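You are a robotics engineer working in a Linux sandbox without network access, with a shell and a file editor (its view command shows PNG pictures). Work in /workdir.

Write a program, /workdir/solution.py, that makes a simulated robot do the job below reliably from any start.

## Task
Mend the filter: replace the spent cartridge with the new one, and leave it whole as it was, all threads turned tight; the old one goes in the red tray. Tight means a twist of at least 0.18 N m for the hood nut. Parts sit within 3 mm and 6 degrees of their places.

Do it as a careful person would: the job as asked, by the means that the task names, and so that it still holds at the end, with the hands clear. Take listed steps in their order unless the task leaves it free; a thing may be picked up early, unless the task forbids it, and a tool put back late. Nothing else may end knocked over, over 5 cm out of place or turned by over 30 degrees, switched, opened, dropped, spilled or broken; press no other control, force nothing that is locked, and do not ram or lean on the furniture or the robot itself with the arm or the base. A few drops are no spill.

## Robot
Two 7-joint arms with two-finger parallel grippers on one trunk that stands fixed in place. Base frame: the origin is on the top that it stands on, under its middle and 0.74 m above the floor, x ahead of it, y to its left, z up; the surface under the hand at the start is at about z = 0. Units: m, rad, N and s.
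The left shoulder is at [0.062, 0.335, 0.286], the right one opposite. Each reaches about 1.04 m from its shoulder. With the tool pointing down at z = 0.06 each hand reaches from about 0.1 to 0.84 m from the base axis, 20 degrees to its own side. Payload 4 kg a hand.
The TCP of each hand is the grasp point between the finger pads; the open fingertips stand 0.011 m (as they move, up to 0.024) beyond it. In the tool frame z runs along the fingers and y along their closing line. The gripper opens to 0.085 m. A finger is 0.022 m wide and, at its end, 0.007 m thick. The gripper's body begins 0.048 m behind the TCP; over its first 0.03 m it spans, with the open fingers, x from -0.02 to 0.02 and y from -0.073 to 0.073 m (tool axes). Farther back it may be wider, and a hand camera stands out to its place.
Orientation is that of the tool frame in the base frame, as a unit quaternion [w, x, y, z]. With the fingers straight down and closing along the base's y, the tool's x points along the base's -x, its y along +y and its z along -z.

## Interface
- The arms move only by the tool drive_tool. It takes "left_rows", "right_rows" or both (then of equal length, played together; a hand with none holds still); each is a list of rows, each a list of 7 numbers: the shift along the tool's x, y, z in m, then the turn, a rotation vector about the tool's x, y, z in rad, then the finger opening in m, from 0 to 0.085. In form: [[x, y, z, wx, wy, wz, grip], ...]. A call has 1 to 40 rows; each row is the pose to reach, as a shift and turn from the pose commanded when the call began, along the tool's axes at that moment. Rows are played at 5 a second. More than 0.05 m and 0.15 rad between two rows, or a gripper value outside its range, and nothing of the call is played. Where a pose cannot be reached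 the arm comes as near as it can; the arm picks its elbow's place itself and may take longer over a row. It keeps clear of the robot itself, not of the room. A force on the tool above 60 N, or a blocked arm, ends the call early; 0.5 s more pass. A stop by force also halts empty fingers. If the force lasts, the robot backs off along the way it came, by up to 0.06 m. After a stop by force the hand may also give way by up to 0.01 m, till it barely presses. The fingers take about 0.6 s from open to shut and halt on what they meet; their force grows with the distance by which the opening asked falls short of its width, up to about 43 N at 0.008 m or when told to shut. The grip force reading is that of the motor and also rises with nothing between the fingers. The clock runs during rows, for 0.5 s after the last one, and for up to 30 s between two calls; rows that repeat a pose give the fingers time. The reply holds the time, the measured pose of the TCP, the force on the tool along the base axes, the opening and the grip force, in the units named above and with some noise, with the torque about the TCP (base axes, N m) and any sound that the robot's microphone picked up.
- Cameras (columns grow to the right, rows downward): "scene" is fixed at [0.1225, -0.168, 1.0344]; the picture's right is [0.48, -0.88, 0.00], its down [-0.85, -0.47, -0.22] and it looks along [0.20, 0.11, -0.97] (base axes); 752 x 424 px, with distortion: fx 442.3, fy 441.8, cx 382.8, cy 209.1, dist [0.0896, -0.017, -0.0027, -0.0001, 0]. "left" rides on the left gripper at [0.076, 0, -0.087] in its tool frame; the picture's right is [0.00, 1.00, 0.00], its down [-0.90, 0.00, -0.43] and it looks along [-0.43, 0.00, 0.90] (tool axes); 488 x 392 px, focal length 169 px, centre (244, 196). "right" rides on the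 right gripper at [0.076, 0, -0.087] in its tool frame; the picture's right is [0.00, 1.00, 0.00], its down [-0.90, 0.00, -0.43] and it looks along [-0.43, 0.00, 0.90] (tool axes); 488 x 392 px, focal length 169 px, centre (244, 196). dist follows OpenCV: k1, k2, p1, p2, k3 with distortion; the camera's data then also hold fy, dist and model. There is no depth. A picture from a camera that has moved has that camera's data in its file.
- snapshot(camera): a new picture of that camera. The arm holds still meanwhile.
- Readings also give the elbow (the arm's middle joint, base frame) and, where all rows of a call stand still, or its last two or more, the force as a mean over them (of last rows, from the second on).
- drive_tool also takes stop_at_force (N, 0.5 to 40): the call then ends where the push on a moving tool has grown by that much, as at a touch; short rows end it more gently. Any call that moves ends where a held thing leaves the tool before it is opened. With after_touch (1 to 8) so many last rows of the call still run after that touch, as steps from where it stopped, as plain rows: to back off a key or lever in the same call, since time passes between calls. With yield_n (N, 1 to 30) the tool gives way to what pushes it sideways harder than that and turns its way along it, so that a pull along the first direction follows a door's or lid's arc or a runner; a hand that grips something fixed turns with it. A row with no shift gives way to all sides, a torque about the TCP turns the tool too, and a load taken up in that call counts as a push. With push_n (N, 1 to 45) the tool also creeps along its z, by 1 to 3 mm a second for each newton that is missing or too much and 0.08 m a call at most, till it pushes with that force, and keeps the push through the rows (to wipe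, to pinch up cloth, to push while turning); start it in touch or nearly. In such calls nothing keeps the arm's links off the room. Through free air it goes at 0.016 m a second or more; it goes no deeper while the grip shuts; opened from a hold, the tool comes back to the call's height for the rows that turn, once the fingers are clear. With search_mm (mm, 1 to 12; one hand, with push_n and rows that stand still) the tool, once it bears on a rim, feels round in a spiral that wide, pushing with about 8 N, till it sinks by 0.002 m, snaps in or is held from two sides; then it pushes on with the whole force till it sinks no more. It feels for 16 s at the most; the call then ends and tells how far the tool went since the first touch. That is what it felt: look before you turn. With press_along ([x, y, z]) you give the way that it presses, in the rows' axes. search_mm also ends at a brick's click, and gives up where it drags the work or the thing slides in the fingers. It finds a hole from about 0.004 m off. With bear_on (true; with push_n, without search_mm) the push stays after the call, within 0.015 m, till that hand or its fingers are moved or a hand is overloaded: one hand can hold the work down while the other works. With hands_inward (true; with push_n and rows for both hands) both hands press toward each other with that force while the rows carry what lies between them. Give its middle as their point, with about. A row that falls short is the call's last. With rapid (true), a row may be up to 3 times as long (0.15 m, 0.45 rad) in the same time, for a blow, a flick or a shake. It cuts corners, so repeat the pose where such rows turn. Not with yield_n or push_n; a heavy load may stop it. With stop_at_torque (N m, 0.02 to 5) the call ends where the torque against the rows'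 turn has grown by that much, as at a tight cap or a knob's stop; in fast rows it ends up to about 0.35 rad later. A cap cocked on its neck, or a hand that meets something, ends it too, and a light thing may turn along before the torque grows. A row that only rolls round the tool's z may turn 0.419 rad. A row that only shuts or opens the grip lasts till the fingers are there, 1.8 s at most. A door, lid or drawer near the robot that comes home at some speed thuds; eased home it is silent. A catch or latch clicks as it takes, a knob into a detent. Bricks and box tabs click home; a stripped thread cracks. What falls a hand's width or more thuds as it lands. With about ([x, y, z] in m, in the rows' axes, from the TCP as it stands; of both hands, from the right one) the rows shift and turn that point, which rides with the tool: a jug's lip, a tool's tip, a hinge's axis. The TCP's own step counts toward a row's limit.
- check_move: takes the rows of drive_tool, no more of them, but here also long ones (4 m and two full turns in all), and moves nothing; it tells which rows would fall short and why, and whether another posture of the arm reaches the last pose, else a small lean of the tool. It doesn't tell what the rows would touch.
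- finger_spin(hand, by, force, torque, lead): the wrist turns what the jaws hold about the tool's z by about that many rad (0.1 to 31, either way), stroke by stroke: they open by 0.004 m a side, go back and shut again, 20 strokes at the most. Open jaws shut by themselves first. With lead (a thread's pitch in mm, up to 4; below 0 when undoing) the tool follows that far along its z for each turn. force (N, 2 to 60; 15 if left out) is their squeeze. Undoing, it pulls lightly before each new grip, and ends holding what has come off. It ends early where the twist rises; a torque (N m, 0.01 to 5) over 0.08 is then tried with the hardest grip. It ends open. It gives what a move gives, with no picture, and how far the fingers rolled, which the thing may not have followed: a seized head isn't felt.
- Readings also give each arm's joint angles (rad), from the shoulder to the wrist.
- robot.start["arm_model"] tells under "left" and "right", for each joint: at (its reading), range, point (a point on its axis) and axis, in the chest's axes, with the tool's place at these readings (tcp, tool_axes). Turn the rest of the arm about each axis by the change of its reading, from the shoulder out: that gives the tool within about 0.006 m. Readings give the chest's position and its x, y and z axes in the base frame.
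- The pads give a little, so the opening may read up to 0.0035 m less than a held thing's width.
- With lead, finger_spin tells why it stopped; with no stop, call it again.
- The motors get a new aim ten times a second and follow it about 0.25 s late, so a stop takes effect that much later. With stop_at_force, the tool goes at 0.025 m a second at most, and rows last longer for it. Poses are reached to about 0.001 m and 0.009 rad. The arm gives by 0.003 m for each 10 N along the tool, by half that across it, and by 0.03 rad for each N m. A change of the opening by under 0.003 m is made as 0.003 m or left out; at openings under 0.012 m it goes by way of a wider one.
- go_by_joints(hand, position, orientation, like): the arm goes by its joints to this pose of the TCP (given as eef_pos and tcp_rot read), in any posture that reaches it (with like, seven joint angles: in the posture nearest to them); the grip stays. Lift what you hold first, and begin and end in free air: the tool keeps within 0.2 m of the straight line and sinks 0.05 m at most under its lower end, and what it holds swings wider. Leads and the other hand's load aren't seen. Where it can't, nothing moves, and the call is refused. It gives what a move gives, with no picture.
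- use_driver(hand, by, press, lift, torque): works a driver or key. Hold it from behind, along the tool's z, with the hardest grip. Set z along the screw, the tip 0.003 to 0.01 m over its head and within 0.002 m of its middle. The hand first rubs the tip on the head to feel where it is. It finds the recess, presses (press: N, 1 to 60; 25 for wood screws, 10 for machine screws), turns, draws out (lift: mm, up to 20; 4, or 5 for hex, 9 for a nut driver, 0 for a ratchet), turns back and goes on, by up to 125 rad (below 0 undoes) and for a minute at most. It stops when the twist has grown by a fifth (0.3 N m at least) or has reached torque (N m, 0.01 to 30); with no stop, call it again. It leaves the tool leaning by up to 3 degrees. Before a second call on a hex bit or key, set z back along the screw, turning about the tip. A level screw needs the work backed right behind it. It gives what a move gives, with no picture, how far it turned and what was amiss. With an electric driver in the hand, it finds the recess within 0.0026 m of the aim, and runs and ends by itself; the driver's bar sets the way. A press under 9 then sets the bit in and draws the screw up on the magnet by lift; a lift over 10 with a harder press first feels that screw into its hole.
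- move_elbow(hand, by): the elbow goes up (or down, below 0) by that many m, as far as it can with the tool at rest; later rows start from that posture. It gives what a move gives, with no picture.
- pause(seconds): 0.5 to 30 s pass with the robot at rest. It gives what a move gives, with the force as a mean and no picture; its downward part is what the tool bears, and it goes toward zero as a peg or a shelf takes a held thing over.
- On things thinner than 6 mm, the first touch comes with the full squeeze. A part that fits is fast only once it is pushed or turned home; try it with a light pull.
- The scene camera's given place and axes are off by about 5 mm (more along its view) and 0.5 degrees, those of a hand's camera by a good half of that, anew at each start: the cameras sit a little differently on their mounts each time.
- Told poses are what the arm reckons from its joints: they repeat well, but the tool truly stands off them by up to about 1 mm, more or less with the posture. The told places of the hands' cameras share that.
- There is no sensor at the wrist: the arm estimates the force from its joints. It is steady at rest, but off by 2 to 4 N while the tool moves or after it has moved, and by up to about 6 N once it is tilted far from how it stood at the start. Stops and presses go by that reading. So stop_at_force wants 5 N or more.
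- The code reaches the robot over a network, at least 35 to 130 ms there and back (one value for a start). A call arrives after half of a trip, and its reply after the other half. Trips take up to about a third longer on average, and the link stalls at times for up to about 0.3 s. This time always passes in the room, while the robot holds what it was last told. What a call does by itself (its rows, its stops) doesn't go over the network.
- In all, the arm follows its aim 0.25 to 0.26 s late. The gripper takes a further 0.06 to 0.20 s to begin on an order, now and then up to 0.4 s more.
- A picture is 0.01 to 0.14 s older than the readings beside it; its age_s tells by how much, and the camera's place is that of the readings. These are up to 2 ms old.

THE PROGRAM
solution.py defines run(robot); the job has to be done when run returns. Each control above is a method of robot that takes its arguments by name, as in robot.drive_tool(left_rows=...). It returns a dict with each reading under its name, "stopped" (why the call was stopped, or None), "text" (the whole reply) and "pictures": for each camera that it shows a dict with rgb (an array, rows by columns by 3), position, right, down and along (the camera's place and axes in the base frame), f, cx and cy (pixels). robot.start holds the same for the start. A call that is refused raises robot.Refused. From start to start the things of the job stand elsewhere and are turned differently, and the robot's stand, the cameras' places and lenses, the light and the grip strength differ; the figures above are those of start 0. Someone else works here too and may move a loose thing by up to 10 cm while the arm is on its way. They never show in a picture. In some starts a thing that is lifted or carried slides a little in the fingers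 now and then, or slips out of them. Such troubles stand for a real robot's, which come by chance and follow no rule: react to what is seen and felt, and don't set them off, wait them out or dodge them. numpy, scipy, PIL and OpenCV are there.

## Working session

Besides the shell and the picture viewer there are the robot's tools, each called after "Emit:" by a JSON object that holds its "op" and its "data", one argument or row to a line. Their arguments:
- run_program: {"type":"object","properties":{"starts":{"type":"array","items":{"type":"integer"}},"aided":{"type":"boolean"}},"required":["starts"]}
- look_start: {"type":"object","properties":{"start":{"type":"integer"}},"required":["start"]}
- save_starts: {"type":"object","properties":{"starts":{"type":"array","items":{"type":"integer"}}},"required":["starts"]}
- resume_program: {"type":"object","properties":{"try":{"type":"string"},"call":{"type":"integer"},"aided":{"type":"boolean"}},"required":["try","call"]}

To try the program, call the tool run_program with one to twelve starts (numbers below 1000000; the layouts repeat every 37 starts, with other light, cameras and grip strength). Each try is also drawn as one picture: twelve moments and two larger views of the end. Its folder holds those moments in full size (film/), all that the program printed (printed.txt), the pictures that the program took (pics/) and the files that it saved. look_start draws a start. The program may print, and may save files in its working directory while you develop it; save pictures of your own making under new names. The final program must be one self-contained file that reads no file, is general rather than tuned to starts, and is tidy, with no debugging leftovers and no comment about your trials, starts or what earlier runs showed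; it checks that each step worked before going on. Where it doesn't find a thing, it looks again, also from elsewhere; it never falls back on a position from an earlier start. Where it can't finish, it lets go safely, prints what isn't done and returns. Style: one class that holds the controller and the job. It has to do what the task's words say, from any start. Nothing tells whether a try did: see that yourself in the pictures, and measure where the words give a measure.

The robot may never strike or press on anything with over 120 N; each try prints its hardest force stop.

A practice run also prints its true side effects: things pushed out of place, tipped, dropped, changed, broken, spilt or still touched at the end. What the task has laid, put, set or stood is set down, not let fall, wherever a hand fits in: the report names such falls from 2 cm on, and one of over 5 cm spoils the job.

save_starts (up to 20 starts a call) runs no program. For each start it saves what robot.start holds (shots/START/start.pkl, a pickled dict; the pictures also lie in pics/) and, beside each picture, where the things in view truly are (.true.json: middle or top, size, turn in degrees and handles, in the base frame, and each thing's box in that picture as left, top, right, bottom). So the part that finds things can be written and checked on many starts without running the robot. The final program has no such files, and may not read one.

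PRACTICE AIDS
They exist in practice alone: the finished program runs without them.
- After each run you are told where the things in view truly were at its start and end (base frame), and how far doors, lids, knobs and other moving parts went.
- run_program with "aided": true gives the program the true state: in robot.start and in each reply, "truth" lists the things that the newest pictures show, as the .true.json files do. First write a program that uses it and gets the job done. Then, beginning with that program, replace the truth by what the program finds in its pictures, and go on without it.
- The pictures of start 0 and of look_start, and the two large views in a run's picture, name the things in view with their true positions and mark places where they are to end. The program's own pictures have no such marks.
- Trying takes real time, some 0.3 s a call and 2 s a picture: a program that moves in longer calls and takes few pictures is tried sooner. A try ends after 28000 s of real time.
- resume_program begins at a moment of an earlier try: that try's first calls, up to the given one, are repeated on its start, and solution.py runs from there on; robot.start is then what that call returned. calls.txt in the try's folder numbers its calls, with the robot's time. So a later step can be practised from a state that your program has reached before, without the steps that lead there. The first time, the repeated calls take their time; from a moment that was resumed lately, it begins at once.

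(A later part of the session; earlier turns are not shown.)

```bash
cd /workdir && sed -n 660,970p dev/job.py
```

```text
    def look_round(self, centre):
        """Pictures of a place from those of its sides that the hand can get to."""
        views = []
        for swing in np.linspace(1, -1, 4) * np.copysign(SWING, self.swing()):
            tool = self.over(frame(centre), 0.165, swing=swing) @ ASIDE
            if self.strain(self.leaned(tool, strict=False)) < 3:
                self.arm.opening = 0.085
                self.travel(tool, 0.165)
                views.append(self.look())
        return views

    def make_out(self, thing, views, centre, radius):
        """Sets a fallen part to the pose that suits some pictures best, and tells how well that is, from 0 to 2."""
        record, best, others = 0.0, thing.pose, besides(self.scene(), [thing])
        screens = [t for t in besides(others, [self.hood, self.tray]) if t.kind == "nut" or not t.mounted]
        for score, pose in search_fallen(views, thing, screens, centre, radius):
            for thing.pose in face_up(views, others, thing, pose) if "cartridge" in thing.kind else [pose]:
                fit(views, self.scene(), [([thing], LOOSE)])
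                if score > 0.4 and score + thing.fitted > record and self.room(self.middle(thing)) > -0.02:
                    record, best = score + thing.fitted, thing.pose
        if thing.kind == "nut":
            best = best @ upright(yaw=-np.arctan2(best[2, 0], best[2, 1]))
        thing.pose = best
        return record

    def seek(self, thing):
        """Looks for a missing part from higher up, and then from other places."""
        near = next((t.pose for t in (thing, self.tub) if t.pose is not None), self.arm.tool)
        for turn in (0, 0.5, -0.5):
            out = spin((0, 0, turn)) @ (near[:3, 3] - self.arm.shoulder) * (1, 1, 0)
            middle = frame(self.arm.shoulder + out * np.clip(1, *np.array([0.33, 0.55]) / np.linalg.norm(out)))
            for swing in (0, 2.1, -2.1):
                tool = self.over(middle, 0.24, swing=swing)
                if self.strain(tool) < np.pi:
                    self.travel(tool, 0.24)
                    views = [self.look(), make_view(self.robot.snapshot(camera="scene")["pictures"]["scene"])]
                    if self.spot(thing, views, 0.8 if thing.pose is None else 0.2 + 0.4 * abs(turn)):
                        return
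        raise RuntimeError(f"the {thing.kind} isn't to be found")

    def read_front(self, thing, views):
        """Turns the model of a keyed part the right way round, if its marks show."""
        yaws = np.arange(0, TURN - 0.1, LOOKS[thing.kind].period)
        poses = [turned(thing.pose, yaw) for yaw in yaws]
        signs = np.max([mark_shares(view, self.scene(), TUB_LABEL, poses) if thing is self.tub
                        else [front_signs(view, self.scene(), pose) for pose in poses] for view in views], 0)
        if max(signs) > sorted(signs)[-2] + 0.15:
            yaw = yaws[np.argmax(signs)]
            if thing is self.tub:
                self.home = turned(self.home, yaw)
                for other in besides(self.parts, [thing, self.new, self.tray, self.leaflet]):
                    other.seat = upright(yaw=-yaw) @ other.seat
            thing.pose, thing.oriented = turned(thing.pose, yaw), True

    def orient(self, thing):
        """Looks at a keyed part from one side after another, till it shows which way it faces."""
        tried = []

        def aim():
            tools = [self.over(thing.pose, yaw=heading(thing.pose) + k * TURN / 8) @ ASIDE for k in range(8)]
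            costs = [self.strain(tool) + 4 * sum(misfit(tool, old) < 0.02 for old in tried) for tool in tools]
            return tools[np.argmin(costs + np.tile([2, 0], 4))]

        for _ in range(7):
            self.read_front(thing, [self.hover(thing, aim)])
            if thing.oriented:
                return
            tried.append(self.arm.tool)
        raise RuntimeError(f"it isn't to be seen which way the {thing.kind} faces")

    def calibrate(self):
        """Finds how the hand's camera sits on its mount, from views of the filter from all round."""
        arm = self.arm
        if self.tub.pose is None:
            self.seek(self.tub)
        group, views, poses, cameras = self.group(self.tub), [], [], []
        for swing in np.linspace(1, -1, 4) * SWING * np.sign(self.swing()):
            views.append(self.hover(self.tub, lambda: self.over(self.tub.pose, swing=swing) @ ASIDE))
            poses.append(group[0].pose)
            cameras.append(np.linalg.inv(frame(-arm.bias) @ arm.tool) @ views[-1].told)
        middle = blend(poses)
        if max(misfit(pose, middle) for pose in poses) > 0.012:
            raise RuntimeError("the filter has been moved")
        shift = np.mean([(middle - pose)[:3, 3] @ view.pose[:3, :3] for view, pose in zip(views, poses)], 0)
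        for view in views:
            view.pose = view.told @ frame(shift)
        place(group, middle)
        fit(views, self.scene(), [(group, LEVEL), (views, (0.003,) * 3 + (0.006,) * 3)], (3, 2, 2, 1.5, 1.5))
        if self.tub.fitted < 0.45:
            raise RuntimeError("the views of the filter don't agree")
        arm.mount, arm.camera = np.linalg.inv(views[0].told) @ views[0].pose, blend(cameras)
        if all(other.mount is None for other in besides(self.arms, [arm])):
            self.home = self.tub.pose
        self.surveyed += views
        self.read_front(self.tub, views)

    # ------------------------------------------------------------ where the hands may go

    def choose_arm(self, *things):
        """Sets an arm that reaches these parts to work, and gets the other one out of its way."""
        things = [thing for thing in things if thing.pose is not None]
        places = np.array([thing.pose[:3, 3] for thing in things] or [self.arms[0].tool[:3, 3]])
        slack = np.array([0.07 * (thing is self.tray) for thing in things] or [0])

        def margin(arm):
            reach = np.linalg.norm((places - arm.shoulder)[:, :2], axis=1)
            return min(*(reach + slack - NEAR), *(FAR - 0.02 + slack - reach), self.before_leaflet(arm.shoulder * (1, 1, 0)) / 4)

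        if self.arm is None or margin(self.arm) < -0.04:
            self.arm = max(self.arms, key=lambda arm: min(margin(arm), 0.03))
        self.stow(besides(self.arms, [self.arm])[0], np.vstack([places, *[t.pose[:3, 3] for t in self.scene()[:-1]]]))
        if self.arm.mount is None:
            self.calibrate()

    def stow(self, idle, places):
        worker = self.arm
        swept = np.vstack([worker.shoulder + t * (places - worker.shoulder) for t in (0.5, 0.75, 1)])[:, :2]

        def distance(place):
            return min(np.linalg.norm(swept - place[:2], axis=1).min(), 0.34)

        options = [idle.shoulder * (1, 1, 0) + spin((0, 0, a)) @ (0.29, 0, 0.36) for a in np.arange(-1.5, 1.55, 0.1)]
        options = [p for p in options if self.leaflet.pose is not None and self.before_leaflet(p * (1, 1, 0)) > -0.07]
        best = max(options, key=lambda p: distance(p) - 0.05 * np.linalg.norm(p - idle.tool[:3, 3]), default=None)
        if best is not None and distance(idle.tool[:3, 3]) < min(distance(best) - 0.03, 0.28):
            self.arm = idle
            try:
                self.travel(self.over(frame(best), swing=np.clip(self.swing(), -SWING, SWING)), best[2])
            finally:
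                self.arm = worker

    def before_leaflet(self, point):
        """How far a point lies in front of the leaflet, which leans toward the wall."""
        return 1.0 if self.leaflet.pose is None else apply(np.linalg.inv(self.leaflet.pose), point)[2]

    def room(self, point):
        """How far a point is from the leaflet, the arms' feet and the post between them."""
        feet = [np.linalg.norm(arm.shoulder[:2] - point[:2]) - (0.07 if arm is self.arm else 0.09) for arm in self.arms]
        return min(self.before_leaflet(point), np.linalg.norm(point[:2]) - 0.07, *feet)

    def posture(self, tool):
        """How the arm stands at a pose of the tool, with its elbow up: how far it reaches, and how much its wrist bends."""
        way = apply(tool, (0, 0, -WRIST)) - self.arm.shoulder
        reach, side = np.linalg.norm(way), np.array([-way[1], way[0], 0]) / np.linalg.norm(way[:2])
        dip = np.arccos(np.clip((reach ** 2 + FOREARM ** 2 - UPPER_ARM ** 2) / (2 * reach * FOREARM), -1, 1))
        return reach, np.arccos(np.clip(tool[:3, 2] @ spin(dip * side) @ way / reach, -1, 1))

    def strain(self, tool):
        """How awkward a pose of the tool is: its swing, and more where the arm is at its limits or the hand lacks room."""
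        room = min(min(self.room(point), point[2]) - girth for point, girth in zip(apply(tool, BULK[:, :3]), BULK[:, 3]))
        (reach, bend), swing = self.posture(tool), abs(self.swing(tool))
        return swing + 20 * max(swing - 2.5, 0) + 150 * max(-room, 0) + 100 * max(NEAR - reach, reach - FAR, 0) \
            + 40 * max(bend - 1.8, 0) + 5 * sum(misfit(tool, pose) < 0.024 for pose in self.shunned)

    def crowding(self, tool, grip, thing):
        """More strain where the hand, opened for a part, comes close to other parts or the table on its way to a pose."""
        points = self.outlines(self.group(thing), apply(tool, (0, 0, -0.06)))
        way = [tool, tool @ SHORT, lifted(tool @ SHORT, 0.025)] if slant(tool) > 0.2 else [tool]
        free = min(clearance(Record(shape=grip.hand, pose=pose), points) for pose in way)
        return 400 * max(0.007 - free, 0) + 2000 * max(0.001 - free, -apply(tool, grip.hand.corners)[:, 2].min(), 0)

    def awkwardness(self, thing, pose, grip):
        """How ill a grip suits a part at a pose."""
        tool = pose @ grip.pose
        if tool[2, 2] > -0.55:
            return np.inf
        return self.strain(tool) + self.crowding(self.leaned(tool, strict=False), grip, thing) + grip.detour

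    def handiest(self, tools):
        return min(tools, key=self.strain)

    def azimuth(self, pose):
        return np.arctan2(*(pose[:3, 3] - self.arm.shoulder)[1::-1])

    def swing(self, tool=None):
        """How far a pose of the tool, or else the tool as it stands, is rolled from the middle of its range."""
        if tool is None:
            return wrap(self.swing(self.arm.tool) + self.arm.roll) - self.arm.roll
        return wrap(heading(plumbed(tool)) - self.azimuth(tool))

    def over(self, pose, height=HOVER, yaw=None, swing=None):
        """The tool pointing down over a pose, at a yaw or a swing, or else in the handiest way."""
        if yaw is None and swing is None:
            return self.handiest([self.over(pose, height, swing=s) for s in np.linspace(-2, 2, 9)])
        return upright(*pose[:2, 3], height, self.azimuth(pose) + swing if yaw is None else yaw) @ DOWN

    def leaned(self, tool, strict=True):
        """A pose of the tool, leaning about the TCP as little as it takes for the arm to reach it."""
        axis = spin((0, 0, self.azimuth(tool))) @ (0, 1, 0)
        for lean in sorted(np.arange(-15, 16) * 0.02, key=abs):
            option = frame(tool[:3, 3], spin(lean * axis) @ tool[:3, :3])
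            if NEAR < self.posture(option)[0] < FAR:
                return option
        if strict:
            raise RuntimeError("that is out of the arm's reach")
        return tool

    def safe_height(self):
        """The height at which the hand, and what it holds, clears everything on the table."""
        top = max([apply(t.pose, t.shape.corners)[:, 2].max() for t in besides(self.scene(), [self.held, self.leaflet])] + [0])
        hang = 0.025
        if self.held is not None:
            hang = max(self.arm.tool[2, 3] - lowest(self.held, self.held.pose), -lowest(self.held, DOWN @ self.hold))
        return max(top + hang + 0.02, HOVER)

    # ------------------------------------------------------------ moving

    def note(self, reply):
        for arm in self.arms:
            turn = Rotation.from_quat(np.roll(reply[arm.name + "_tcp_rot"], -1))
            arm.tool = frame(reply[arm.name + "_eef_pos"] + arm.bias, turn.as_matrix())
            arm.width, arm.joints = reply[arm.name + "_width"], reply[arm.name + "_joint angles"]
            arm.roll, arm.twist = arm.sense * arm.joints[6], reply[arm.name + "_wrist_torque"][2]
        if self.held is not None:
            self.held.pose = self.arm.tool @ self.hold

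    def drive(self, poses, **options):
        """Plays poses that are given in the tool's frame, and tells why it was stopped, if it was."""
        arm = self.arm
        rows = np.c_[np.array(poses)[:, :3, 3], self.turns(poses), np.full(len(poses), arm.opening)].tolist()
        reply = self.robot.drive_tool(**{arm.name + "_rows": rows}, **options)
        self.note(reply)
        # A move lands a little beside the commanded pose, and it is that which the next rows start from.
        goal = arm.goal @ poses[-1]
        reached = not reply["stopped"] and np.linalg.norm(goal[:3, 3] - arm.tool[:3, 3]) < 0.0015
        arm.goal = blend([goal, arm.tool], (0.7, 0.3)) if reached else arm.tool
        if self.held is not None and arm.width < self.grip.width - 0.0025:
            thing, self.held = self.held, None
            thing.pose, thing.fallen = levelled(thing.pose), True
            raise RuntimeError(f"the {thing.kind} slipped out of the fingers")
        return reply["stopped"]

    @staticmethod
    def turns(poses):
        """The poses' rotation vectors, going on past half a turn."""
        turns = np.array([Rotation.from_matrix(pose[:3, :3]).as_rotvec() for pose in poses])
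        turns[:, 2] = np.unwrap(turns[:, 2])
        return turns

    def move(self, target, step=0.04, turn=0.14, **options):
        """Goes straight to a pose, rolling the way that the wrist allows, and tells whether a touch stopped it."""
        for _ in range(4):
            start, plumb = self.arm.goal, plumbed(self.arm.goal)
            shift, tip = target[:3, 3] - start[:3, 3], tilt(target) - tilt(start)
            yaw = wrap(heading(plumbed(target)) - heading(plumb))
            if gap(target, start) > 0.02 or abs(yaw) > 0.3:
                about = self.swing(target) - self.swing() + wrap(self.azimuth(target) - self.azimuth(start))
                yaw = about + wrap(yaw - about)
            angle = abs(yaw) + 1.5 * np.linalg.norm(tip)
            count = int(max(np.linalg.norm(shift) / step, angle / turn)) + 1
            way = [frame(start[:3, 3] + t * shift, spin(tilt(start) + t * tip) @ spin((0, 0, t * yaw)) @ plumb[:3, :3])
                   for t in np.arange(1, count + 1)[:39] / count if t * angle < 2.9]
            stopped = self.drive([np.linalg.inv(start) @ pose for pose in way + way[-1:]], **options)
            if stopped and "stop_at_force" in options:
                return True
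            if stopped:
                raise RuntimeError(stopped)
            if len(way) == count and np.linalg.norm(self.arm.tool[:3, 3] - target[:3, 3]) < 0.006:
                return False
        self.shunned.append(target)
        raise RuntimeError("the arm doesn't get to where it should")

    def feel(self, target, step, force):
        """Goes slowly to a pose, and tells whether something stands in the way; a stop that doesn't repeat is none."""
        for _ in range(4):
            before = self.arm.tool[:3, 3]
            if not self.move(target, step=step, stop_at_force=force):
                return False
            if np.linalg.norm(self.arm.tool[:3, 3] - before) < 0.003:
                break
        return True

    def unwind(self):
        """Bends the wrist the usual way again, high in the air; once tilting has turned it over, it can't roll freely."""
        arm = self.arm
        self.move(self.leaned(above(arm.tool, 0.32)))
        tool = self.leaned(self.over(arm.tool, 0.32, swing=0))
        self.note(self.robot.go_by_joints(hand=arm.name, position=(tool[:3, 3] - arm.bias).tolist(),
                                          orientation=np.roll(Rotation.from_matrix(tool[:3, :3]).as_quat(), 1).tolist(),
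                                          like=[*map(float, arm.joints[:4]), 0.0, 1.3, 0.0]))
        arm.goal = arm.tool

    def travel(self, target, height=0.0):
        """Goes over a pose of the tool, by way of a safe height and round the arm's own foot; it tilts only on the spot."""
        height = max(self.safe_height(), height)
        if self.arm.tool[2, 3] < height - 0.005:
            self.move(self.leaned(above(self.arm.tool, height)), step=0.02)
        if misfit(self.arm.tool, target) > 0.02:
            if slant(self.arm.tool) > 0.35:
                self.move(self.leaned(plumbed(self.arm.tool)))
            if self.arm.joints[5] < -0.3:
                self.unwind()
            if slant(target) > 0.35:
                self.travel(plumbed(target), height)
        halfway = ((self.arm.tool + target)[:3, 3] / 2 - self.arm.shoulder) * (1, 1, 0)
        if np.linalg.norm(halfway) < NEAR and abs(wrap(self.azimuth(target) - self.azimuth(self.arm.tool))) > 0.8:
            way = frame(self.arm.shoulder + halfway / np.linalg.norm(halfway) * (NEAR + 0.04))
            self.move(self.over(way, self.arm.tool[2, 3], swing=(self.swing() + self.swing(target)) / 2))
        if self.arm.tool[2, 3] > height + 0.03:
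            self.move(self.leaned(above(target, self.arm.tool[2, 3])))
        self.move(self.leaned(above(target, height)), step=0.04 if self.held is None else 0.03)


def run(robot):
    FilterJob(robot).run()
```

```bash
cd /workdir && ls runs/032_start31337 && wc -l runs/032_start31337/calls.txt && head -5 runs/032_start31337/calls.txt && ls runs/032_start31337/pics | wc -l && ls runs/032_start31337/pics | grep png | tr '\n' ' ' | head -c 5000; cat dev/pm.py
```

```text
calls.txt
film
film.png
pics
printed.txt
solution.py
766 runs/032_start31337/calls.txt
1 17.8 s drive_tool
2 20.6 s drive_tool
3 23.4 s drive_tool
4 25.1 s drive_tool
5 25.3 s snapshot
428
000_left.png 000_right.png 000_scene.png 007_left.png 010_left.png 012_left.png 015_left.png 019_left.png 022_left.png 024_left.png 030_left.png 037_left.png 045_left.png 052_left.png 058_left.png 065_left.png 071_left.png 078_left.png 084_left.png 090_left.png 093_left.png 100_left.png 103_left.png 105_left.png 107_left.png 113_left.png 119_left.png 125_left.png 131_left.png 136_left.png 142_left.png 148_left.png 154_left.png 160_left.png 165_left.png 168_left.png 175_left.png 177_left.png 180_left.png 182_left.png 186_left.png 192_left.png 194_left.png 196_left.png 199_left.png 203_left.png 205_left.png 209_left.png 212_left.png 218_left.png 223_left.png 230_left.png 240_left.png 242_left.png 244_left.png 246_left.png 251_left.png 254_left.png 255_scene.png 258_left.png 260_left.png 262_left.png 265_left.png 268_left.png 270_left.png 277_left.png 279_left.png 281_left.png 283_left.png 285_left.png 287_left.png 289_left.png 292_left.png 299_left.png 301_left.png 303_left.png 305_left.png 308_left.png 310_left.png 312_left.png 314_left.png 317_left.png 323_left.png 325_left.png 327_left.png 330_left.png 332_left.png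 334_left.png 336_left.png 338_left.png 341_left.png 345_left.png 347_left.png 349_left.png 354_left.png 359_left.png 364_left.png 369_left.png 375_left.png 380_left.png 385_left.png 390_left.png 395_left.png 401_left.png 408_left.png 410_left.png 412_left.png 414_left.png 416_left.png 418_left.png 421_left.png 424_left.png 427_left.png 429_left.png 436_left.png 441_left.png 446_left.png 451_left.png 456_left.png 461_left.png 466_left.png 472_left.png 477_left.png 483_left.png 489_left.png 491_left.png 493_left.png 495_left.png 497_left.png 499_left.png 503_left.png 506_left.png 509_left.png 511_left.png 516_left.png 521_left.png 526_left.png 531_left.png 536_left.png 542_left.png 547_left.png 552_left.png 557_left.png 563_left.png 569_left.png 571_left.png 573_left.png 576_left.png 578_left.png 580_left.png 583_left.png 586_left.png 588_left.png 590_left.png 595_left.png 600_left.png 605_left.png 610_left.png 615_left.png 621_left.png 626_left.png 632_left.png 637_left.png 644_left.png 650_left.png 652_left.png 654_left.png 656_left.png 659_left.png 661_left.png 664_left.png 671_left.png 673_left.png 675_left.png 677_left.png 679_left.png 681_left.png 683_left.png 685_left.png 692_right.png 694_right.png 696_right.png 698_right.png 702_right.png 704_right.png 707_right.png 710_right.png 720_right.png 722_right.png 724_right.png 729_right.png 731_right.png 734_right.png 739_right.png 747_right.png 750_right.png 752_right.png 754_right.png 756_right.png 759_right.png 762_right.png 764_right.png 766_right.png 771_right.png 776_right.png 781_right.png 786_right.png 791_right.png 797_right.png 802_right.png 807_right.png 812_right.png 818_right.png 824_right.png """pm.py run cols scale n n n ... : montage of a clean run's own pictures"""
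import sys,glob,json
from PIL import Image, ImageDraw
run,cols,sc=sys.argv[1],int(sys.argv[2]),float(sys.argv[3]); ims=[]
for n in sys.argv[4:]:
    f=glob.glob('/workdir/runs/%s/pics/%03d_*.png'%(run,int(n)))[0]; j=json.load(open(f[:-3]+'json'))
    im=Image.open(f).convert('RGB').rotate(180).resize((int(488*sc),int(392*sc)),Image.LANCZOS)
    ImageDraw.Draw(im).text((3,3),'%s %s'%(n,[round(x,3) for x in j['position']]),fill=(255,255,0)); ims.append(im)
w,h=ims[0].size; M=Image.new('RGB',(w*cols,h*((len(ims)+cols-1)//cols)))
for i,im in enumerate(ims): M.paste(im,(i%cols*w,i//cols*h))
M.save('/workdir/dev/a.png')
```

```bash
cd /workdir && sed -n 1,280p dev/vis.py
```

```text
"""Replaces the spent cartridge of the fume filter and screws the hood back on."""
from types import SimpleNamespace as Record

import cv2
import numpy as np
from scipy.spatial import KDTree
from scipy.spatial.transform import Rotation

MM = 1e-3
TURN = 2 * np.pi


# ---------------------------------------------------------------- poses (4 x 4 matrices)

def spin(vector):
    return Rotation.from_rotvec(vector).as_matrix()


def frame(position=(0, 0, 0), axes=None):
    pose = np.eye(4)
    pose[:3, 3] = position
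    if axes is not None:
        pose[:3, :3] = axes
    return pose


def upright(x=0.0, y=0.0, z=0.0, yaw=0.0):
    return frame((x, y, z), spin((0, 0, yaw)))


def turned(pose, yaw):
    """The pose turned about the vertical through its own origin."""
    return frame(pose[:3, 3], spin((0, 0, yaw)) @ pose[:3, :3])


def blend(poses, weights=None):
    poses = np.array(poses)
    return frame(np.average(poses[:, :3, 3], 0, weights), Rotation.from_matrix(poses[:, :3, :3]).mean(weights).as_matrix())


def apply(pose, points):
    return np.asarray(points) @ pose[:3, :3].T + pose[:3, 3]


def slant(pose):
    """How far a pose's z axis leans from the vertical, be it up or down."""
    return np.arccos(min(abs(pose[2, 2]), 1))


def heading(pose):
    return np.arctan2(pose[1, 0], pose[0, 0])


def wrap(angle, period=TURN):
    return (angle + period / 2) % period - period / 2


def gap(a, b):
    """The level distance between two poses."""
    return np.linalg.norm(a[:2, 3] - b[:2, 3])


def ramp(x, zero, one):
    return np.clip((x - zero) / (one - zero), 0, 1)


# ---------------------------------------------------------------- shapes of the parts (mm)

TABLE, HAND, VAGUE, BLUE, ORANGE, RED, TAN, GREEN, DARK, GREY, PALE, BLACK, LETTERS, BRIGHT, PANEL, ROUGH = range(16)
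# Each colour as log red/green, log blue/green and log brightness, against the table's grey.
TINT = np.array([(0, 0, 0), (0, 0, -1), (0, 0, 0), (-0.22, 0.23, -0.5), (0.57, -0.5, -0.5), (0.87, 0, -0.5),
                 (0.15, -0.28, -0.2), (-0.18, -0.16, -0.5), (0, 0.04, -0.9), (0, 0.04, -0.9), (0, 0, 0.1),
                 (0, 0.04, -1.7)])
# Hue and its tolerance in degrees, and the least saturation.
HUES = {BLUE: (134, 25, 0.18), ORANGE: (-41, 17, 0.42), RED: (0, 8, 0.45), TAN: (-62, 13, 0.2), GREEN: (-138, 25, 0.15)}


def box(colour, x0, x1, y0, y1, z0, z1):
    (x0, x1), (y0, y1) = sorted((x0, x1)), sorted((y0, y1))
    return colour, np.array([[x0, y0], [x1, y0], [x1, y1], [x0, y1]], float), z0, z1


def drum(colour, radius, z0, z1, x=0.0, sides=20):
    angles = np.arange(sides) * TURN / sides
    return colour, np.c_[x + radius * np.cos(angles), radius * np.sin(angles)], z0, z1


def shape(solids, spacing=2.5):
    """Turns coloured prisms into bounding planes, for casting rays, and into points along their edges."""
    planes, first, corners, points, tangents = [], [], [], [], []
    for _, polygon, z0, z1 in solids:
        first.append(len(planes))
        planes += [(0, 0, 1, z1), (0, 0, -1, -z0)]
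        for a, b in zip(polygon, np.roll(polygon, -1, 0)):
            normal = np.array([b[1] - a[1], a[0] - b[0]]) / np.linalg.norm(b - a)
            planes.append((*normal, 0, normal @ a))
            corners += [(*a, z0), (*a, z1)]
            for p, q in np.array([((*a, z0), (*b, z0)), ((*a, z1), (*b, z1)), ((*a, z0), (*a, z1))]):
                length = np.linalg.norm(q - p)
                count = int(length / spacing + 0.5)
                points += [p + (k + 0.5) / count * (q - p) for k in range(count)]
                tangents += [(q - p) / length] * count
    planes = np.array(planes, float)
    return Record(normals=planes[:, :3], offsets=planes[:, 3] * MM, first=np.array(first),
                  owner=np.searchsorted(first, np.arange(len(planes)), "right") - 1,
                  colours=np.array([solid[0] for solid in solids]), corners=np.array(corners) * MM,
                  points=np.array(points).reshape(-1, 3) * MM, tangents=np.array(tangents).reshape(-1, 3))


def both(solids):
    return solids(1) + solids(-1)


CELLS = [box(DARK, x - 4.65, x + 4.65, y - 4.65, y + 4.65, 56, 56.05)
         for x in np.arange(-1.5, 2) * 11.25 for y in np.arange(-1.5, 2) * 11.25]
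KEY = box(VAGUE, -3, 3, 25, 29, 0, 34)
SHAPES = {
    "tub": shape([box(BLUE, -70.4, 70.4, -40.4, 40.8, 0, 8.3), box(BLUE, -31, 31, -30.6, -26, 8.3, 46),
                  box(BLUE, -31, 31, 31, 34.8, 8.3, 46)]
                 + both(lambda k: [box(BLUE, 26 * k, 31 * k, -26, 31, 8.3, 46), box(BLUE, 5 * k, 26 * k, 26, 31, 8.3, 46),
                                   box(BLUE, 31 * k, 66.6 * k, -8.5, 8.5, 8.3, 46), drum(VAGUE, 3.4, 46, 66, 58 * k, 8)])),
    "hood": shape([box(ORANGE, -30.8, 30.8, -30.8, 30.8, 0, 21.8), box(ORANGE, -23.9, 23.9, -23.8, 23.8, 21.8, 40),
                   box(VAGUE, -21.5, 21.5, -21.5, 21.5, 40, 40.05)]
                  + both(lambda k: [box(ORANGE, 30.8 * k, 66.9 * k, -8.9, 8.9, 0, 6), drum(VAGUE, 4, 6, 6.05, 58 * k, 8)])),
    "nut": shape([drum(GREY, 12.55, 28.9, 41), drum(GREY, 7.75, 0, 28.9), drum(BLACK, 3.4, 41, 41.05, sides=12)]),
    "new cartridge": shape([box(PALE, -25.1, 25.1, -25.1, 25.1, 0, 56), box(GREEN, -21, 21, -25.15, -25.1, 40.2, 53.8),
                            box(DARK, -22, 22, -22, 22, -0.05, 0), KEY] + CELLS),
    "spent cartridge": shape([box(TAN, -25.1, 25.1, -25.1, 25.1, 0, 56), box(VAGUE, -22, 22, -22, 22, -0.05, 0), KEY]),
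    "tray": shape([box(RED, -60, 60, -50, 50, 0, 4)]
                  + both(lambda k: [box(RED, 61 * k, 65 * k, -46, 46, 0, 25), box(RED, -56, 56, 51 * k, 55 * k, 0, 25)])),
    "leaflet": shape([box(PALE, -210, 210, 0, 297, -3, 0), box(BLUE, -190, -85, 148, 195, 0, 0.1),
                      box(BLUE, -52, 52, 25, 62, 0, 0.1), box(ORANGE, -25, 30, 62, 98, 0, 0.1),
                      box(BLUE, 73, 195, 25, 93, 0, 0.1), box(ORANGE, 107, 161, 32, 86, 0, 0.2),
                      box(ORANGE, 115, 160, 185, 212, 0, 0.1)], spacing=12),
}
GRID = shape([box(PALE, -25.1, 25.1, -25.1, 25.1, 55.9, 56)] + CELLS)
LEANING = frame(axes=spin((np.radians(60), 0, 0)))
# How each part is searched for: its telling colours, points of the first of them, the size of that patch and the step,
# the turn that repeats the part, and the least likeness and share of its outline that count as a find.
LOOKS = {
    "tub": Record(colours=(BLUE,), anchors=[(0, 0, 20)], size=50, step=8, period=np.pi, sure=(0.6, 0.35)),
    "hood": Record(colours=(ORANGE,), anchors=[(0, 0, 25)], size=30, step=6, period=np.pi, sure=(0.6, 0.35)),
    "nut": Record(colours=(GREY,), anchors=[(0, 0, 30)], size=12, step=4, period=TURN, sure=(0.45, 0.6)),
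    "new cartridge": Record(colours=(DARK,), anchors=[(0, 0, 56)], size=16, step=2, period=np.pi / 2, sure=(0.48, 0.4)),
    "spent cartridge": Record(colours=(TAN,), anchors=[(0, 0, 40)], size=25, step=6, period=np.pi / 2, sure=(0.6, 0.35)),
    "tray": Record(colours=(RED,), anchors=[(0, 0, 12)], size=45, step=8, period=np.pi, sure=(0.8, 0)),
    "leaflet": Record(colours=(ORANGE, PALE), anchors=[(134, 59, 0), (3, 80, 0)], size=22, step=8, period=TURN, sure=(0.42, 0.3)),
}
# The colour that tells a fallen part, and the size of that patch.
FALLEN = {"hood": (ORANGE, 30), "nut": (GREY, 14), "new cartridge": (BRIGHT, 26), "spent cartridge": (TAN, 26)}
# Marks that tell a part's sides apart: their colour, the way they face, and their spans in x, y and z.
TUB_LABEL = (LETTERS, (0, -1, 0), (-22, 22), (-30.6, -30.6), (24, 41))
ENDS = [(PANEL, (0, 0, -1), (-15, 15), (-15, 15), (0, 0)), (ROUGH, (0, 0, 1), (-15, 15), (-15, 15), (56, 56))]


def part(kind, pose=None, **more):
    return Record(kind=kind, shape=SHAPES[kind], pose=pose, **{"mounted": False, "fallen": False, "oriented": False, **more})


def lowest(thing, pose):
    return apply(pose, thing.shape.corners)[:, 2].min()


def besides(things, group):
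    return [thing for thing in things if all(thing is not member for member in group)]


def place(group, pose):
    """Moves a group of parts as one, so that the first of them is at a pose."""
    motion = pose @ np.linalg.inv(group[0].pose)
    for thing in group:
        thing.pose = motion @ thing.pose


def fingertip(width):
    """How far the fingertips stand beyond the TCP at an opening."""
    return 0.0243 - 0.0572 * (0.996 - np.sqrt(1 - (width / 0.1143 - 0.087) ** 2))


def gripper(tool, width):
    """The gripper and its camera, a little oversize."""
    w, tip = width / 2 / MM, fingertip(width) / MM
    body = [box(HAND, -21, 21, -60, 60, -80, -54), drum(HAND, 44, -250, -72, sides=8), box(HAND, 45, 100, -25, 25, -130, -66)]
    solids = body + both(lambda k: [
        box(HAND, -12, 12, k * w, k * (w + 14), tip - 40, tip + 1),
        box(HAND, -15, 15, k * (w + 3), k * (w + 33), -60, tip - 38),
        box(HAND, -20, 20, k * max(w - 3, 4), k * (w + 17), -60, tip - 42),
        box(HAND, -20, 20, k * w * 0.75, k * (w + 38), -70, tip - 56)])
    return Record(shape=shape(solids, spacing=1e3), pose=tool)


def clearance(thing, points):
    """About how far the nearest of some points is from a thing; below 0 where one is inside."""
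    body = thing.shape
    beyond = apply(np.linalg.inv(thing.pose), points) @ body.normals.T - body.offsets
    return np.maximum.reduceat(beyond, body.first, 1).min()


# ---------------------------------------------------------------- pictures

def make_view(picture, mount=np.eye(4), screens=()):
    """A picture without distortion, with its colours measured against the table; screens are what rides on the hand."""
    rgb = picture["rgb"]
    focal = np.array([picture["f"], picture.get("fy") or picture["f"]], float)
    centre = np.array([picture["cx"], picture["cy"]]) - 0.5
    if picture.get("dist") is not None:
        matrix = np.array([[focal[0], 0, centre[0]], [0, focal[1], centre[1]], [0, 0, 1]])
        rgb = cv2.undistort(rgb, matrix, np.array(picture["dist"], float))
    rgb = rgb.astype(np.float32)
    axes = Rotation.from_matrix(np.array([picture["right"], picture["down"], picture["along"]]).T).as_matrix()
    told = frame(picture["position"], axes)
    log = np.log(cv2.GaussianBlur(rgb, (0, 0), 0.6) + 8)
    tint = np.dstack([log[..., 0] - log[..., 1], log[..., 2] - log[..., 1], log.mean(2)])
    grey = (np.abs(tint[..., :2]) < 0.3).all(2) & (tint[..., 2] > 4.3) & (tint[..., 2] < 5.25)
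    tint -= np.median(tint[grey] if grey.any() else tint.reshape(-1, 3), 0)
    return Record(rgb=rgb, tint=tint, focal=focal, centre=centre, told=told, pose=told @ mount, screens=list(screens))


def project(view, points):
    seen = (points - view.pose[:3, 3]) @ view.pose[:3, :3]
    return seen[..., :2] / np.maximum(seen[..., 2:], 1e-3) * view.focal + view.centre


def rays(view, pixels):
    return np.c_[(pixels - view.centre) / view.focal, np.ones(len(pixels))] @ view.pose[:3, :3].T


def sample(image, pixels):
    pixels = np.ascontiguousarray(pixels, np.float32)
    if pixels.ndim == 2:
        return cv2.remap(image, pixels[None], None, cv2.INTER_LINEAR)[0]
    return cv2.remap(image, pixels, None, cv2.INTER_LINEAR)


def lattice(*spans):
    return np.stack(np.meshgrid(*spans), -1)


def cast(view, things, pixels):
    """Depth, colour and normal of the first surface behind each pixel, be it a thing's or the table's."""
    eye, ways = view.pose[:3, 3], rays(view, pixels)
    depth = np.minimum(eye[2] / np.maximum(-ways[:, 2], 1e-6), 10.0)
    colour, normal = np.full(len(ways), TABLE), np.tile([0.0, 0, 1], (len(ways), 1))
    for thing in things:
        body = thing.shape
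        normals = body.normals @ thing.pose[:3, :3].T
        slope = ways @ normals.T
        slope[np.abs(slope) < 1e-9] = 1e-9
        reach = (body.offsets - normals @ (eye - thing.pose[:3, 3])) / slope
        entry = np.where(slope < 0, reach, -1.0)
        near = np.maximum.reduceat(entry, body.first, 1)
        far = np.minimum.reduceat(np.where(slope > 0, reach, 1e9), body.first, 1)
        near[(near >= far) | (near < 0)] = 1e9
        hit = np.flatnonzero(near.min(1) < depth)
        solid = near[hit].argmin(1)
        face = np.where(body.owner == solid[:, None], entry[hit], -2).argmax(1)
        depth[hit], colour[hit], normal[hit] = near[hit, solid], body.colours[solid], normals[face]
    return Record(depth=depth, colour=colour, normal=normal, point=eye + ways * depth[:, None])


def likeness(view, colour):
    """How much each pixel looks like a colour, from 0 to 1."""
    red, blue, light = np.moveaxis(view.tint, 2, 0)
    saturation = np.hypot(red, blue)
    if colour == DARK:
        return ramp(saturation, 0.35, 0.2) * ramp(light, 0.5, -1.3)
    if colour == GREY:
        return ramp(saturation, 0.35, 0.2) * ramp(cv2.morphologyEx(light, cv2.MORPH_BLACKHAT, np.ones((45, 45))), 0.1, 0.45)
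    if colour == BRIGHT:
        plain = ((saturation < 0.14) & (light > -0.6) & (light < 0.3)).astype(np.float32)
        light = light - cv2.blur(light * plain, (91, 91)) / (cv2.blur(plain, (91, 91)) + 1e-3)
        stark = np.maximum(ramp(light, 0.15, 0.35), ramp(light, -0.5, -0.8)) * ramp(saturation, 0.25, 0.15)
        return cv2.morphologyEx(np.maximum(stark, likeness(view, GREEN)), cv2.MORPH_CLOSE, np.ones((3, 3)))
    if colour in (PANEL, ROUGH):
        rough = ramp(cv2.morphologyEx(light, cv2.MORPH_GRADIENT, np.ones((3, 3))), 0.12, 0.3)
        return ramp(saturation, 0.3, 0.2) * (rough / 2 if colour == ROUGH else (1 - rough) * ramp(light, -0.35, -0.7))
    if colour == LETTERS:
        return ramp(cv2.morphologyEx(light + (2 * blue - red) / 3, cv2.MORPH_TOPHAT, np.ones((5, 5))), 0.1, 0.3)
    if colour == PALE:
        return ramp(saturation, 0.2, 0.1) * ramp(light, -0.6, 0.4)
```

```bash
cd /workdir && sed -n 280,541p dev/vis.py
```

```text
        return ramp(saturation, 0.2, 0.1) * ramp(light, -0.6, 0.4)
    hue, tolerance, least = HUES[colour]
    off = np.abs(wrap(np.degrees(np.arctan2(blue, red)) - hue, 360))
    return ramp(off, 1.6 * tolerance, tolerance) * ramp(saturation, 0.55 * least, least)


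def open_pixels(view, screens):
    """1 where none of the screens is in the picture, else 0."""
    height, width = view.rgb.shape[:2]
    pixels = lattice(np.arange(1.5, width, 4), np.arange(1.5, height, 4))
    free = cast(view, screens, pixels.reshape(-1, 2)).colour.reshape(pixels.shape[:2]) == TABLE
    free = cv2.resize(free.astype(np.float32), (width, height), interpolation=cv2.INTER_NEAREST)
    return free * (view.rgb.max(2) > 0)


# ---------------------------------------------------------------- finding a part by its colours

def colour_maps(view, colours, screens):
    layers = [open_pixels(view, screens)] + [cv2.GaussianBlur(likeness(view, c), (0, 0), 0.7) for c in colours]
    return Record(view=view, colours=colours, image=np.dstack(layers).astype(np.float32))


def agreement(maps, group, shifts):
    """How well the colours of a group of parts agree with a picture's, for each of some shifts of the group."""
    corners = project(maps.view, np.vstack([apply(t.pose, t.shape.corners) for t in group]))
    low, high = corners.min(0), corners.max(0)
    bare = group[0].shape is GRID
    margin = 0 if bare else 0.15 * (high - low).max()
    hit = cast(maps.view, group, lattice(*np.linspace(low - margin, high + margin, 26).T).reshape(-1, 2))
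    if BRIGHT in maps.colours:
        hit.colour = np.where(hit.colour == TABLE, TABLE, np.where(hit.normal[:, 2] > 0.6, BRIGHT, VAGUE))
    used = (hit.colour != VAGUE) & ~(bare & (hit.colour == TABLE))
    if used.sum() < 20:
        return np.zeros(len(shifts))
    seen = sample(maps.image, project(maps.view, hit.point[used] + shifts[:, None]))
    weight = seen[..., 0]
    total = weight.sum(1, keepdims=True) + 1e-6
    scores = 0
    for k, colour in enumerate(maps.colours):
        wanted = (hit.colour[used] == colour) | ((colour == GREY) & (hit.colour[used] == BLACK))
        a, b = (x - (weight * x).sum(1, keepdims=True) / total for x in (wanted[None], seen[..., k + 1]))
        spread = ((weight * a * a).sum(1) + 1e-6) * ((weight * b * b).sum(1) + 0.004 * total[:, 0])
        scores = scores + (weight * a * b).sum(1) / np.sqrt(spread) * ramp(weight @ wanted / max(wanted.sum(), 1), 0.1, 0.6)
    return scores / len(maps.colours)


def blobs(all_maps, looks, height, centre, radius, count):
    """The places at a height and near a centre where a patch of the first colour stands out."""
    cell = max(0.0015, 0.5 * looks.step * MM)
    span = np.arange(-radius, radius, cell)
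    places = np.dstack([lattice(centre[0] + span, centre[1] + span), np.full((len(span),) * 2, height)])
    seen = np.array([sample(maps.image, project(maps.view, places)) for maps in all_maps])
    plan = seen[..., 1]
    if all_maps[0].colours[0] == DARK:
        plan = np.array([cv2.morphologyEx(-layer, cv2.MORPH_TOPHAT, np.ones((5, 5))) for layer in plan])
    plan = (plan * seen[..., 0]).sum(0) / np.maximum(seen[..., 0].sum(0), (len(all_maps) + 1) / 2)
    sigma = 0.7 * looks.size * MM / cell
    peak = cv2.GaussianBlur(plan, (0, 0), sigma) - cv2.GaussianBlur(plan, (0, 0), 2 * sigma)
    tops = np.argwhere((peak == cv2.dilate(peak, np.ones((int(2 * sigma) | 1,) * 2))) & (peak > 0.008))
    return [places[i, j] for i, j in sorted(tops, key=lambda ij: -peak[tuple(ij)])[:count]]


def search(view, group, screens, centre=None, radius=0.0):
    """The likeliest poses on the table for the first of a group of parts, each with its likeness.

    It is sought within the radius of the centre, or else right around where it is thought to be."""
    lead = group[0]
    looks = LOOKS[lead.kind]
    colours = list(dict.fromkeys(c for t in group if t is lead or t.kind == "tub" for c in LOOKS[t.kind].colours))
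    maps = colour_maps(view, colours, screens)
    rides = [(GRID if t.kind == "new cartridge" and t is lead else t.shape, np.linalg.inv(lead.pose) @ t.pose) for t in group]
    span = np.arange(-4, 5) if looks.step > 3 else np.arange(-8, 9)
    steps = lattice(span, span, [0]).reshape(-1, 3) * looks.step * MM

    def best(poses, shifts):
        groups = [[Record(shape=body, pose=pose @ ride) for body, ride in rides] for pose in poses]
        scores = np.array([agreement(maps, things, shifts) for things in groups])
        i, j = np.unravel_index(scores.argmax(), scores.shape)
        return scores[i, j], frame(shifts[j]) @ poses[i]

    def polish(pose, scale):
        return best([turned(pose, yaw * scale) for yaw in yaws(0.25, 0.12)], steps * scale)

    def yaws(most, step):
        return [0] if lead.kind == "nut" else np.arange(-int(most / step), int(most / step) + 1) * step

    starts = [polish(lead.pose, 1.0)[1]] if centre is None else []
    for anchor in np.array(looks.anchors) * MM if centre is not None else ():
        poses = [turned(lead.pose, yaw) for yaw in yaws(looks.period / 2 + 0.08, 0.16)]
        for blob in blobs([maps], looks, apply(lead.pose, anchor)[2], centre, radius, 6):
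            starts.append(best([frame(blob - apply(pose, anchor)) @ pose for pose in poses], steps)[1])
    found = sorted((polish(polish(pose, 0.5)[1], 0.2) for pose in starts), key=lambda r: -r[0])[:3]
    return found + ([best([lead.pose], np.zeros((1, 3)))] if centre is None else [])


def search_fallen(views, thing, screens, centre, radius):
    """The likeliest poses, in any attitude and at any height, for a part that has fallen near a centre."""
    colour, size = FALLEN[thing.kind]
    all_maps = [colour_maps(view, [colour], view.screens + screens) for view in views]
    middle = frame((0, 0, thing.shape.corners[:, 2].max() / 2))
    steps = lattice(*[np.arange(-2, 3)] * 3).reshape(-1, 3) * size * MM / 4
    chance = np.random.default_rng(0)

    def best(pose, scale):
        """Shifts a pose of the part's middle to where it agrees best."""
        foot = pose @ np.linalg.inv(middle)
        shifts = steps * scale + (0, 0, max(-lowest(thing, foot), 0))
        shifts = shifts[shifts[:, 2] >= -lowest(thing, foot) - MM]
        scores = np.mean([agreement(maps, [Record(shape=thing.shape, pose=frame(shifts[0]) @ foot)], shifts - shifts[0])
                          for maps in all_maps], 0)
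        return scores.max(), frame(shifts[scores.argmax()]) @ pose

    def climb(found, count, scale):
        for _ in range(count):
            found = max(found, best(found[1] @ frame(axes=spin(chance.normal(0, 0.3 * scale, 3))), scale), key=lambda r: r[0])
        return found

    attitudes = [spin((0, 0, yaw)) @ spin((tip, 0, 0)) for tip in (0, np.pi / 2, np.pi) for yaw in np.arange(0, TURN, 0.4)]
    attitudes += list(Rotation.random(40, random_state=0).as_matrix())
    places = [blob for height in (0.02, 0.06) for blob in blobs(all_maps, Record(size=size, step=4), height, centre, radius, 2)]
    found = [best(frame(blob, axes), 1.0) for blob in places for axes in attitudes]
    for keep, count, scale in ((12, 8, 0.6), (6, 12, 0.3), (3, 15, 0.12)):
        found = [climb(one, count, scale) for one in sorted(found, key=lambda r: -r[0])[:keep]]
    return [(score, pose @ np.linalg.inv(middle)) for score, pose in found]


def patch(view, scene, pose, facing, *spans):
    """The pixels of a grid on a part's face, and whether each of them shows."""
    points = apply(pose, lattice(*[np.arange(low, high + 1, 2.5) for low, high in spans]).reshape(-1, 3) * MM)
    pixels, way = project(view, points), view.pose[:3, 3] - points.mean(0)
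    if way @ pose[:3, :3] @ facing < 0.15 * np.linalg.norm(way):
        return pixels, np.zeros(len(pixels), bool)
    return pixels, cast(view, scene + view.screens, pixels).depth > (points - view.pose[:3, 3]) @ view.pose[:3, 2] - 0.02


def mark_shares(view, scene, mark, poses):
    """How much of a mark on a part shows where it would be, for each of some poses of the part."""
    image, patches = likeness(view, mark[0]).astype(np.float32), [patch(view, scene, pose, *mark[1:]) for pose in poses]
    return np.array([(sample(image, pixels).ravel() * shows).mean() for pixels, shows in patches])


def front_signs(view, scene, pose):
    """How clearly the new cartridge shows its green label and, opposite it, its key where a pose has them."""
    signs = 0.0
    for side in (0, 1):
        pixels, shows = patch(view, scene, pose @ upright(yaw=side * np.pi), (0, -1, 0), (-20, 20), (-25.1, -25.1), (5, 50))
        if shows.mean() > 0.97:
            red, blue, light = sample(view.tint, pixels).reshape(17, -1, 3).T
            band = (red + blue)[:8].mean() - (red + blue)[-4:].mean()
            relief = light[:13] - np.median(light[:13], 1)[:, None]
            relief -= np.linspace(-1, 1, 17) * (relief[:, -3:].mean() - relief[:, :3].mean()) / 1.75
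            rib, flanks = (np.sqrt((relief[:, columns] ** 2).mean()) for columns in (range(5, 12), range(-3, 3)))
            signs += 0.25 * ramp(rib - flanks, 0.015, 0.05) * (flanks < 0.1) if side else 0.5 * ramp(band, 0.04, 0.16)
    return signs


def face_up(views, others, thing, pose):
    """The ways of turning a cartridge within its outline that are worth trying."""
    middle = frame((0, 0, 0.028))
    poses = [pose @ middle @ frame(axes=axes) @ np.linalg.inv(middle) for axes in Rotation.create_group("O").as_matrix()]
    if thing.kind == "spent cartridge":
        return sorted(poses, key=lambda pose: -round(pose[2, 2], 6))[:12:4]
    ends = sum(mark_shares(view, others, mark, poses) for view in views for mark in ENDS)
    return [poses[np.argmax(ends + [sum(front_signs(view, others, pose) for view in views) for pose in poses])]]


def bare_table(view, places):
    """Which of these level places show as plain table."""
    light = cv2.GaussianBlur(view.tint[..., 2], (0, 0), 0.8)
    rough = cv2.morphologyEx(light, cv2.MORPH_GRADIENT, np.ones((3, 3)))
    plain = (np.hypot(view.tint[..., 0], view.tint[..., 1]) < 0.14) & (light > -0.6) & (light < 0.3) & (rough < 0.12)
    points = np.dstack([places, np.zeros(places.shape[:2])])
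    near = np.linalg.norm(points - view.pose[:3, 3], axis=2) < 0.003 * view.focal[0]
    return near & (sample(plain * open_pixels(view, view.screens), project(view, points)) > 0.9)


# ---------------------------------------------------------------- measuring a part by its edges

def outline(view, scene, thing):
    """The points on a part's edges that show in the picture, with their normals and the colours on both sides."""
    points = apply(thing.pose, thing.shape.points)
    pixels = project(view, points)
    along = project(view, points + thing.shape.tangents @ thing.pose[:3, :3].T * MM) - pixels
    length = np.linalg.norm(along, axis=1)
    depth = (points - view.pose[:3, 3]) @ view.pose[:3, 2]
    facing = length * depth / view.focal[0] / MM
    inside = (pixels > 4).all(1) & (pixels < np.array(view.rgb.shape[1::-1]) - 5).all(1)
    k = np.flatnonzero(inside & (depth > 0.02) & (facing > 0.3))
    across = along[k][:, ::-1] * (1, -1) / length[k, None]
    a, b = (cast(view, scene + view.screens, pixels[k] + side * across) for side in (-0.05, 0.05))
    ridge = ((a.normal * b.normal).sum(1) < 0.8) & (((b.normal - a.normal) * (b.point - a.point)).sum(1) > 0)
    shows = (np.abs(np.minimum(a.depth, b.depth) - depth[k]) < 0.0006) \
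        & ((a.colour != b.colour) | (np.abs(a.depth - b.depth) > 0.002) | ridge) \
        & ~np.isin(a.colour, (HAND, VAGUE)) & ~np.isin(b.colour, (HAND, VAGUE))
    k = k[shows]
    return Record(points=points[k], pixels=pixels[k], across=across[shows], change=TINT[b.colour[shows]] - TINT[a.colour[shows]],
                  weight=np.minimum(facing[k], 1))


def match(view, edge, reach):
    """How many pixels across from each outline point a fitting edge lies in the picture, and how clear it is."""
    offsets = np.arange(-reach - 2, reach + 2.01, 0.5)
    line = edge.pixels[:, None] + offsets[:, None] * edge.across[:, None]
    rgb = sum(sample(view.rgb, line + k * edge.across[:, None, ::-1] * (1, -1)) for k in (-1, 0, 1)) / 3
    slope = np.sqrt(((rgb[:, 2:] - rgb[:, :-2]) ** 2).mean(2))
    tint = sample(view.tint, line)
    change, wanted = tint[:, 8:] - tint[:, :-8], edge.change.copy()
    wanted[np.hypot(wanted[:, 0], wanted[:, 1]) > 0.1, 2] = 0
    fitting = ramp((change * wanted[:, None]).sum(2) / ((wanted ** 2).sum(1)[:, None] + 1e-6), 0.1, 0.35)
    crease = np.linalg.norm(wanted, axis=1) < 0.15
    fitting[crease] = 0.6 * ramp(np.hypot(change[crease, :, 0], change[crease, :, 1]), 0.35, 0.15)
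    here, before, after, offsets = slope[:, 3:-3], slope[:, 2:-4], slope[:, 4:-2], offsets[4:-4]
    clear = fitting * here ** 2 / (here ** 2 + 36) * ((here >= before) & (here > after))
    pick = np.arange(len(clear)), (clear * np.sqrt(here) * np.exp(-(offsets / reach) ** 2)).argmax(1)
    here, before, after = here[pick], before[pick], after[pick]
    return offsets[pick[1]] + 0.25 * np.clip((after - before) / np.maximum(2 * here - before - after, 1e-3), -1, 1), clear[pick]


def fit(views, scene, movers, reaches=(4, 3, 2, 2, 1.5)):
    """Moves groups of parts or cameras till the parts' outlines lie on the edges in the pictures.

    Each mover is a group and how far it is likely to be off, along and about its axes. Each moved part is left with
    `fitted`, the share of its outline that was found."""
    spread = np.concatenate([np.array(s, float) for _, s in movers]) + 1e-7
    total = np.zeros(len(spread))
    things = [t for t in scene if any(t is member for group, _ in movers for member in group)]
    for reach in reaches:
        slopes, offsets, weights = [np.zeros((0, len(spread)))], [np.zeros(0)], [np.zeros(0)]
        for thing in things:
            found = shown = 0.0
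            for view in views:
                edge = outline(view, scene, thing)
                if not len(edge.points):
                    continue
                offset, clear = match(view, edge, reach)
                seen = (edge.points - view.pose[:3, 3]) @ view.pose[:3, :3]
                across = edge.across * view.focal
                pull = np.c_[across, -(across * seen[:, :2]).sum(1) / seen[:, 2]] / seen[:, 2:] @ view.pose[:3, :3].T
                slope = np.zeros((len(pull), len(spread)))
                for i, (group, _) in enumerate(movers):
                    for member, anchor, sign in ((thing, group[0].pose, 1), (view, view.pose, -1)):
                        if any(member is other for other in group):
                            lever = np.cross(edge.points - anchor[:3, 3], pull)
                            slope[:, 6 * i:6 * i + 6] = sign * np.c_[pull @ anchor[:3, :3], lever @ anchor[:3, :3]]
                slopes.append(slope)
                offsets.append(offset)
                weights.append(clear * edge.weight)
                found += edge.weight @ ((clear > 0.2) & (np.abs(offset) < 1))
                shown += edge.weight.sum()
            thing.fitted = found / max(shown, 20)
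        slope, offset, weight = np.vstack(slopes), np.concatenate(offsets), np.concatenate(weights)
        step = np.zeros(len(spread))
        for soft in np.geomspace(reach, 0.3 * reach, 6):
            w = weight / (1 + ((offset - slope @ step) / soft) ** 2) ** 2
            step = np.linalg.solve(slope.T @ (slope * w[:, None]) + np.diag(spread ** -2.0),
                                   slope.T @ (w * offset) - total / spread ** 2)
        total += step
        for (group, _), change in zip(movers, step.reshape(-1, 6)):
            motion = frame(change[:3], spin(change[3:]))
            shared = group[0].pose @ motion @ np.linalg.inv(group[0].pose)
            for member in group:
                member.pose = shared @ member.pose if hasattr(member, "shape") else member.pose @ motion
```

```bash
cd /workdir && python dev/pm.py 032_start31337 3 1.0 281 283 285 287 289 292 299 301 303
```

```text
(no output)
```

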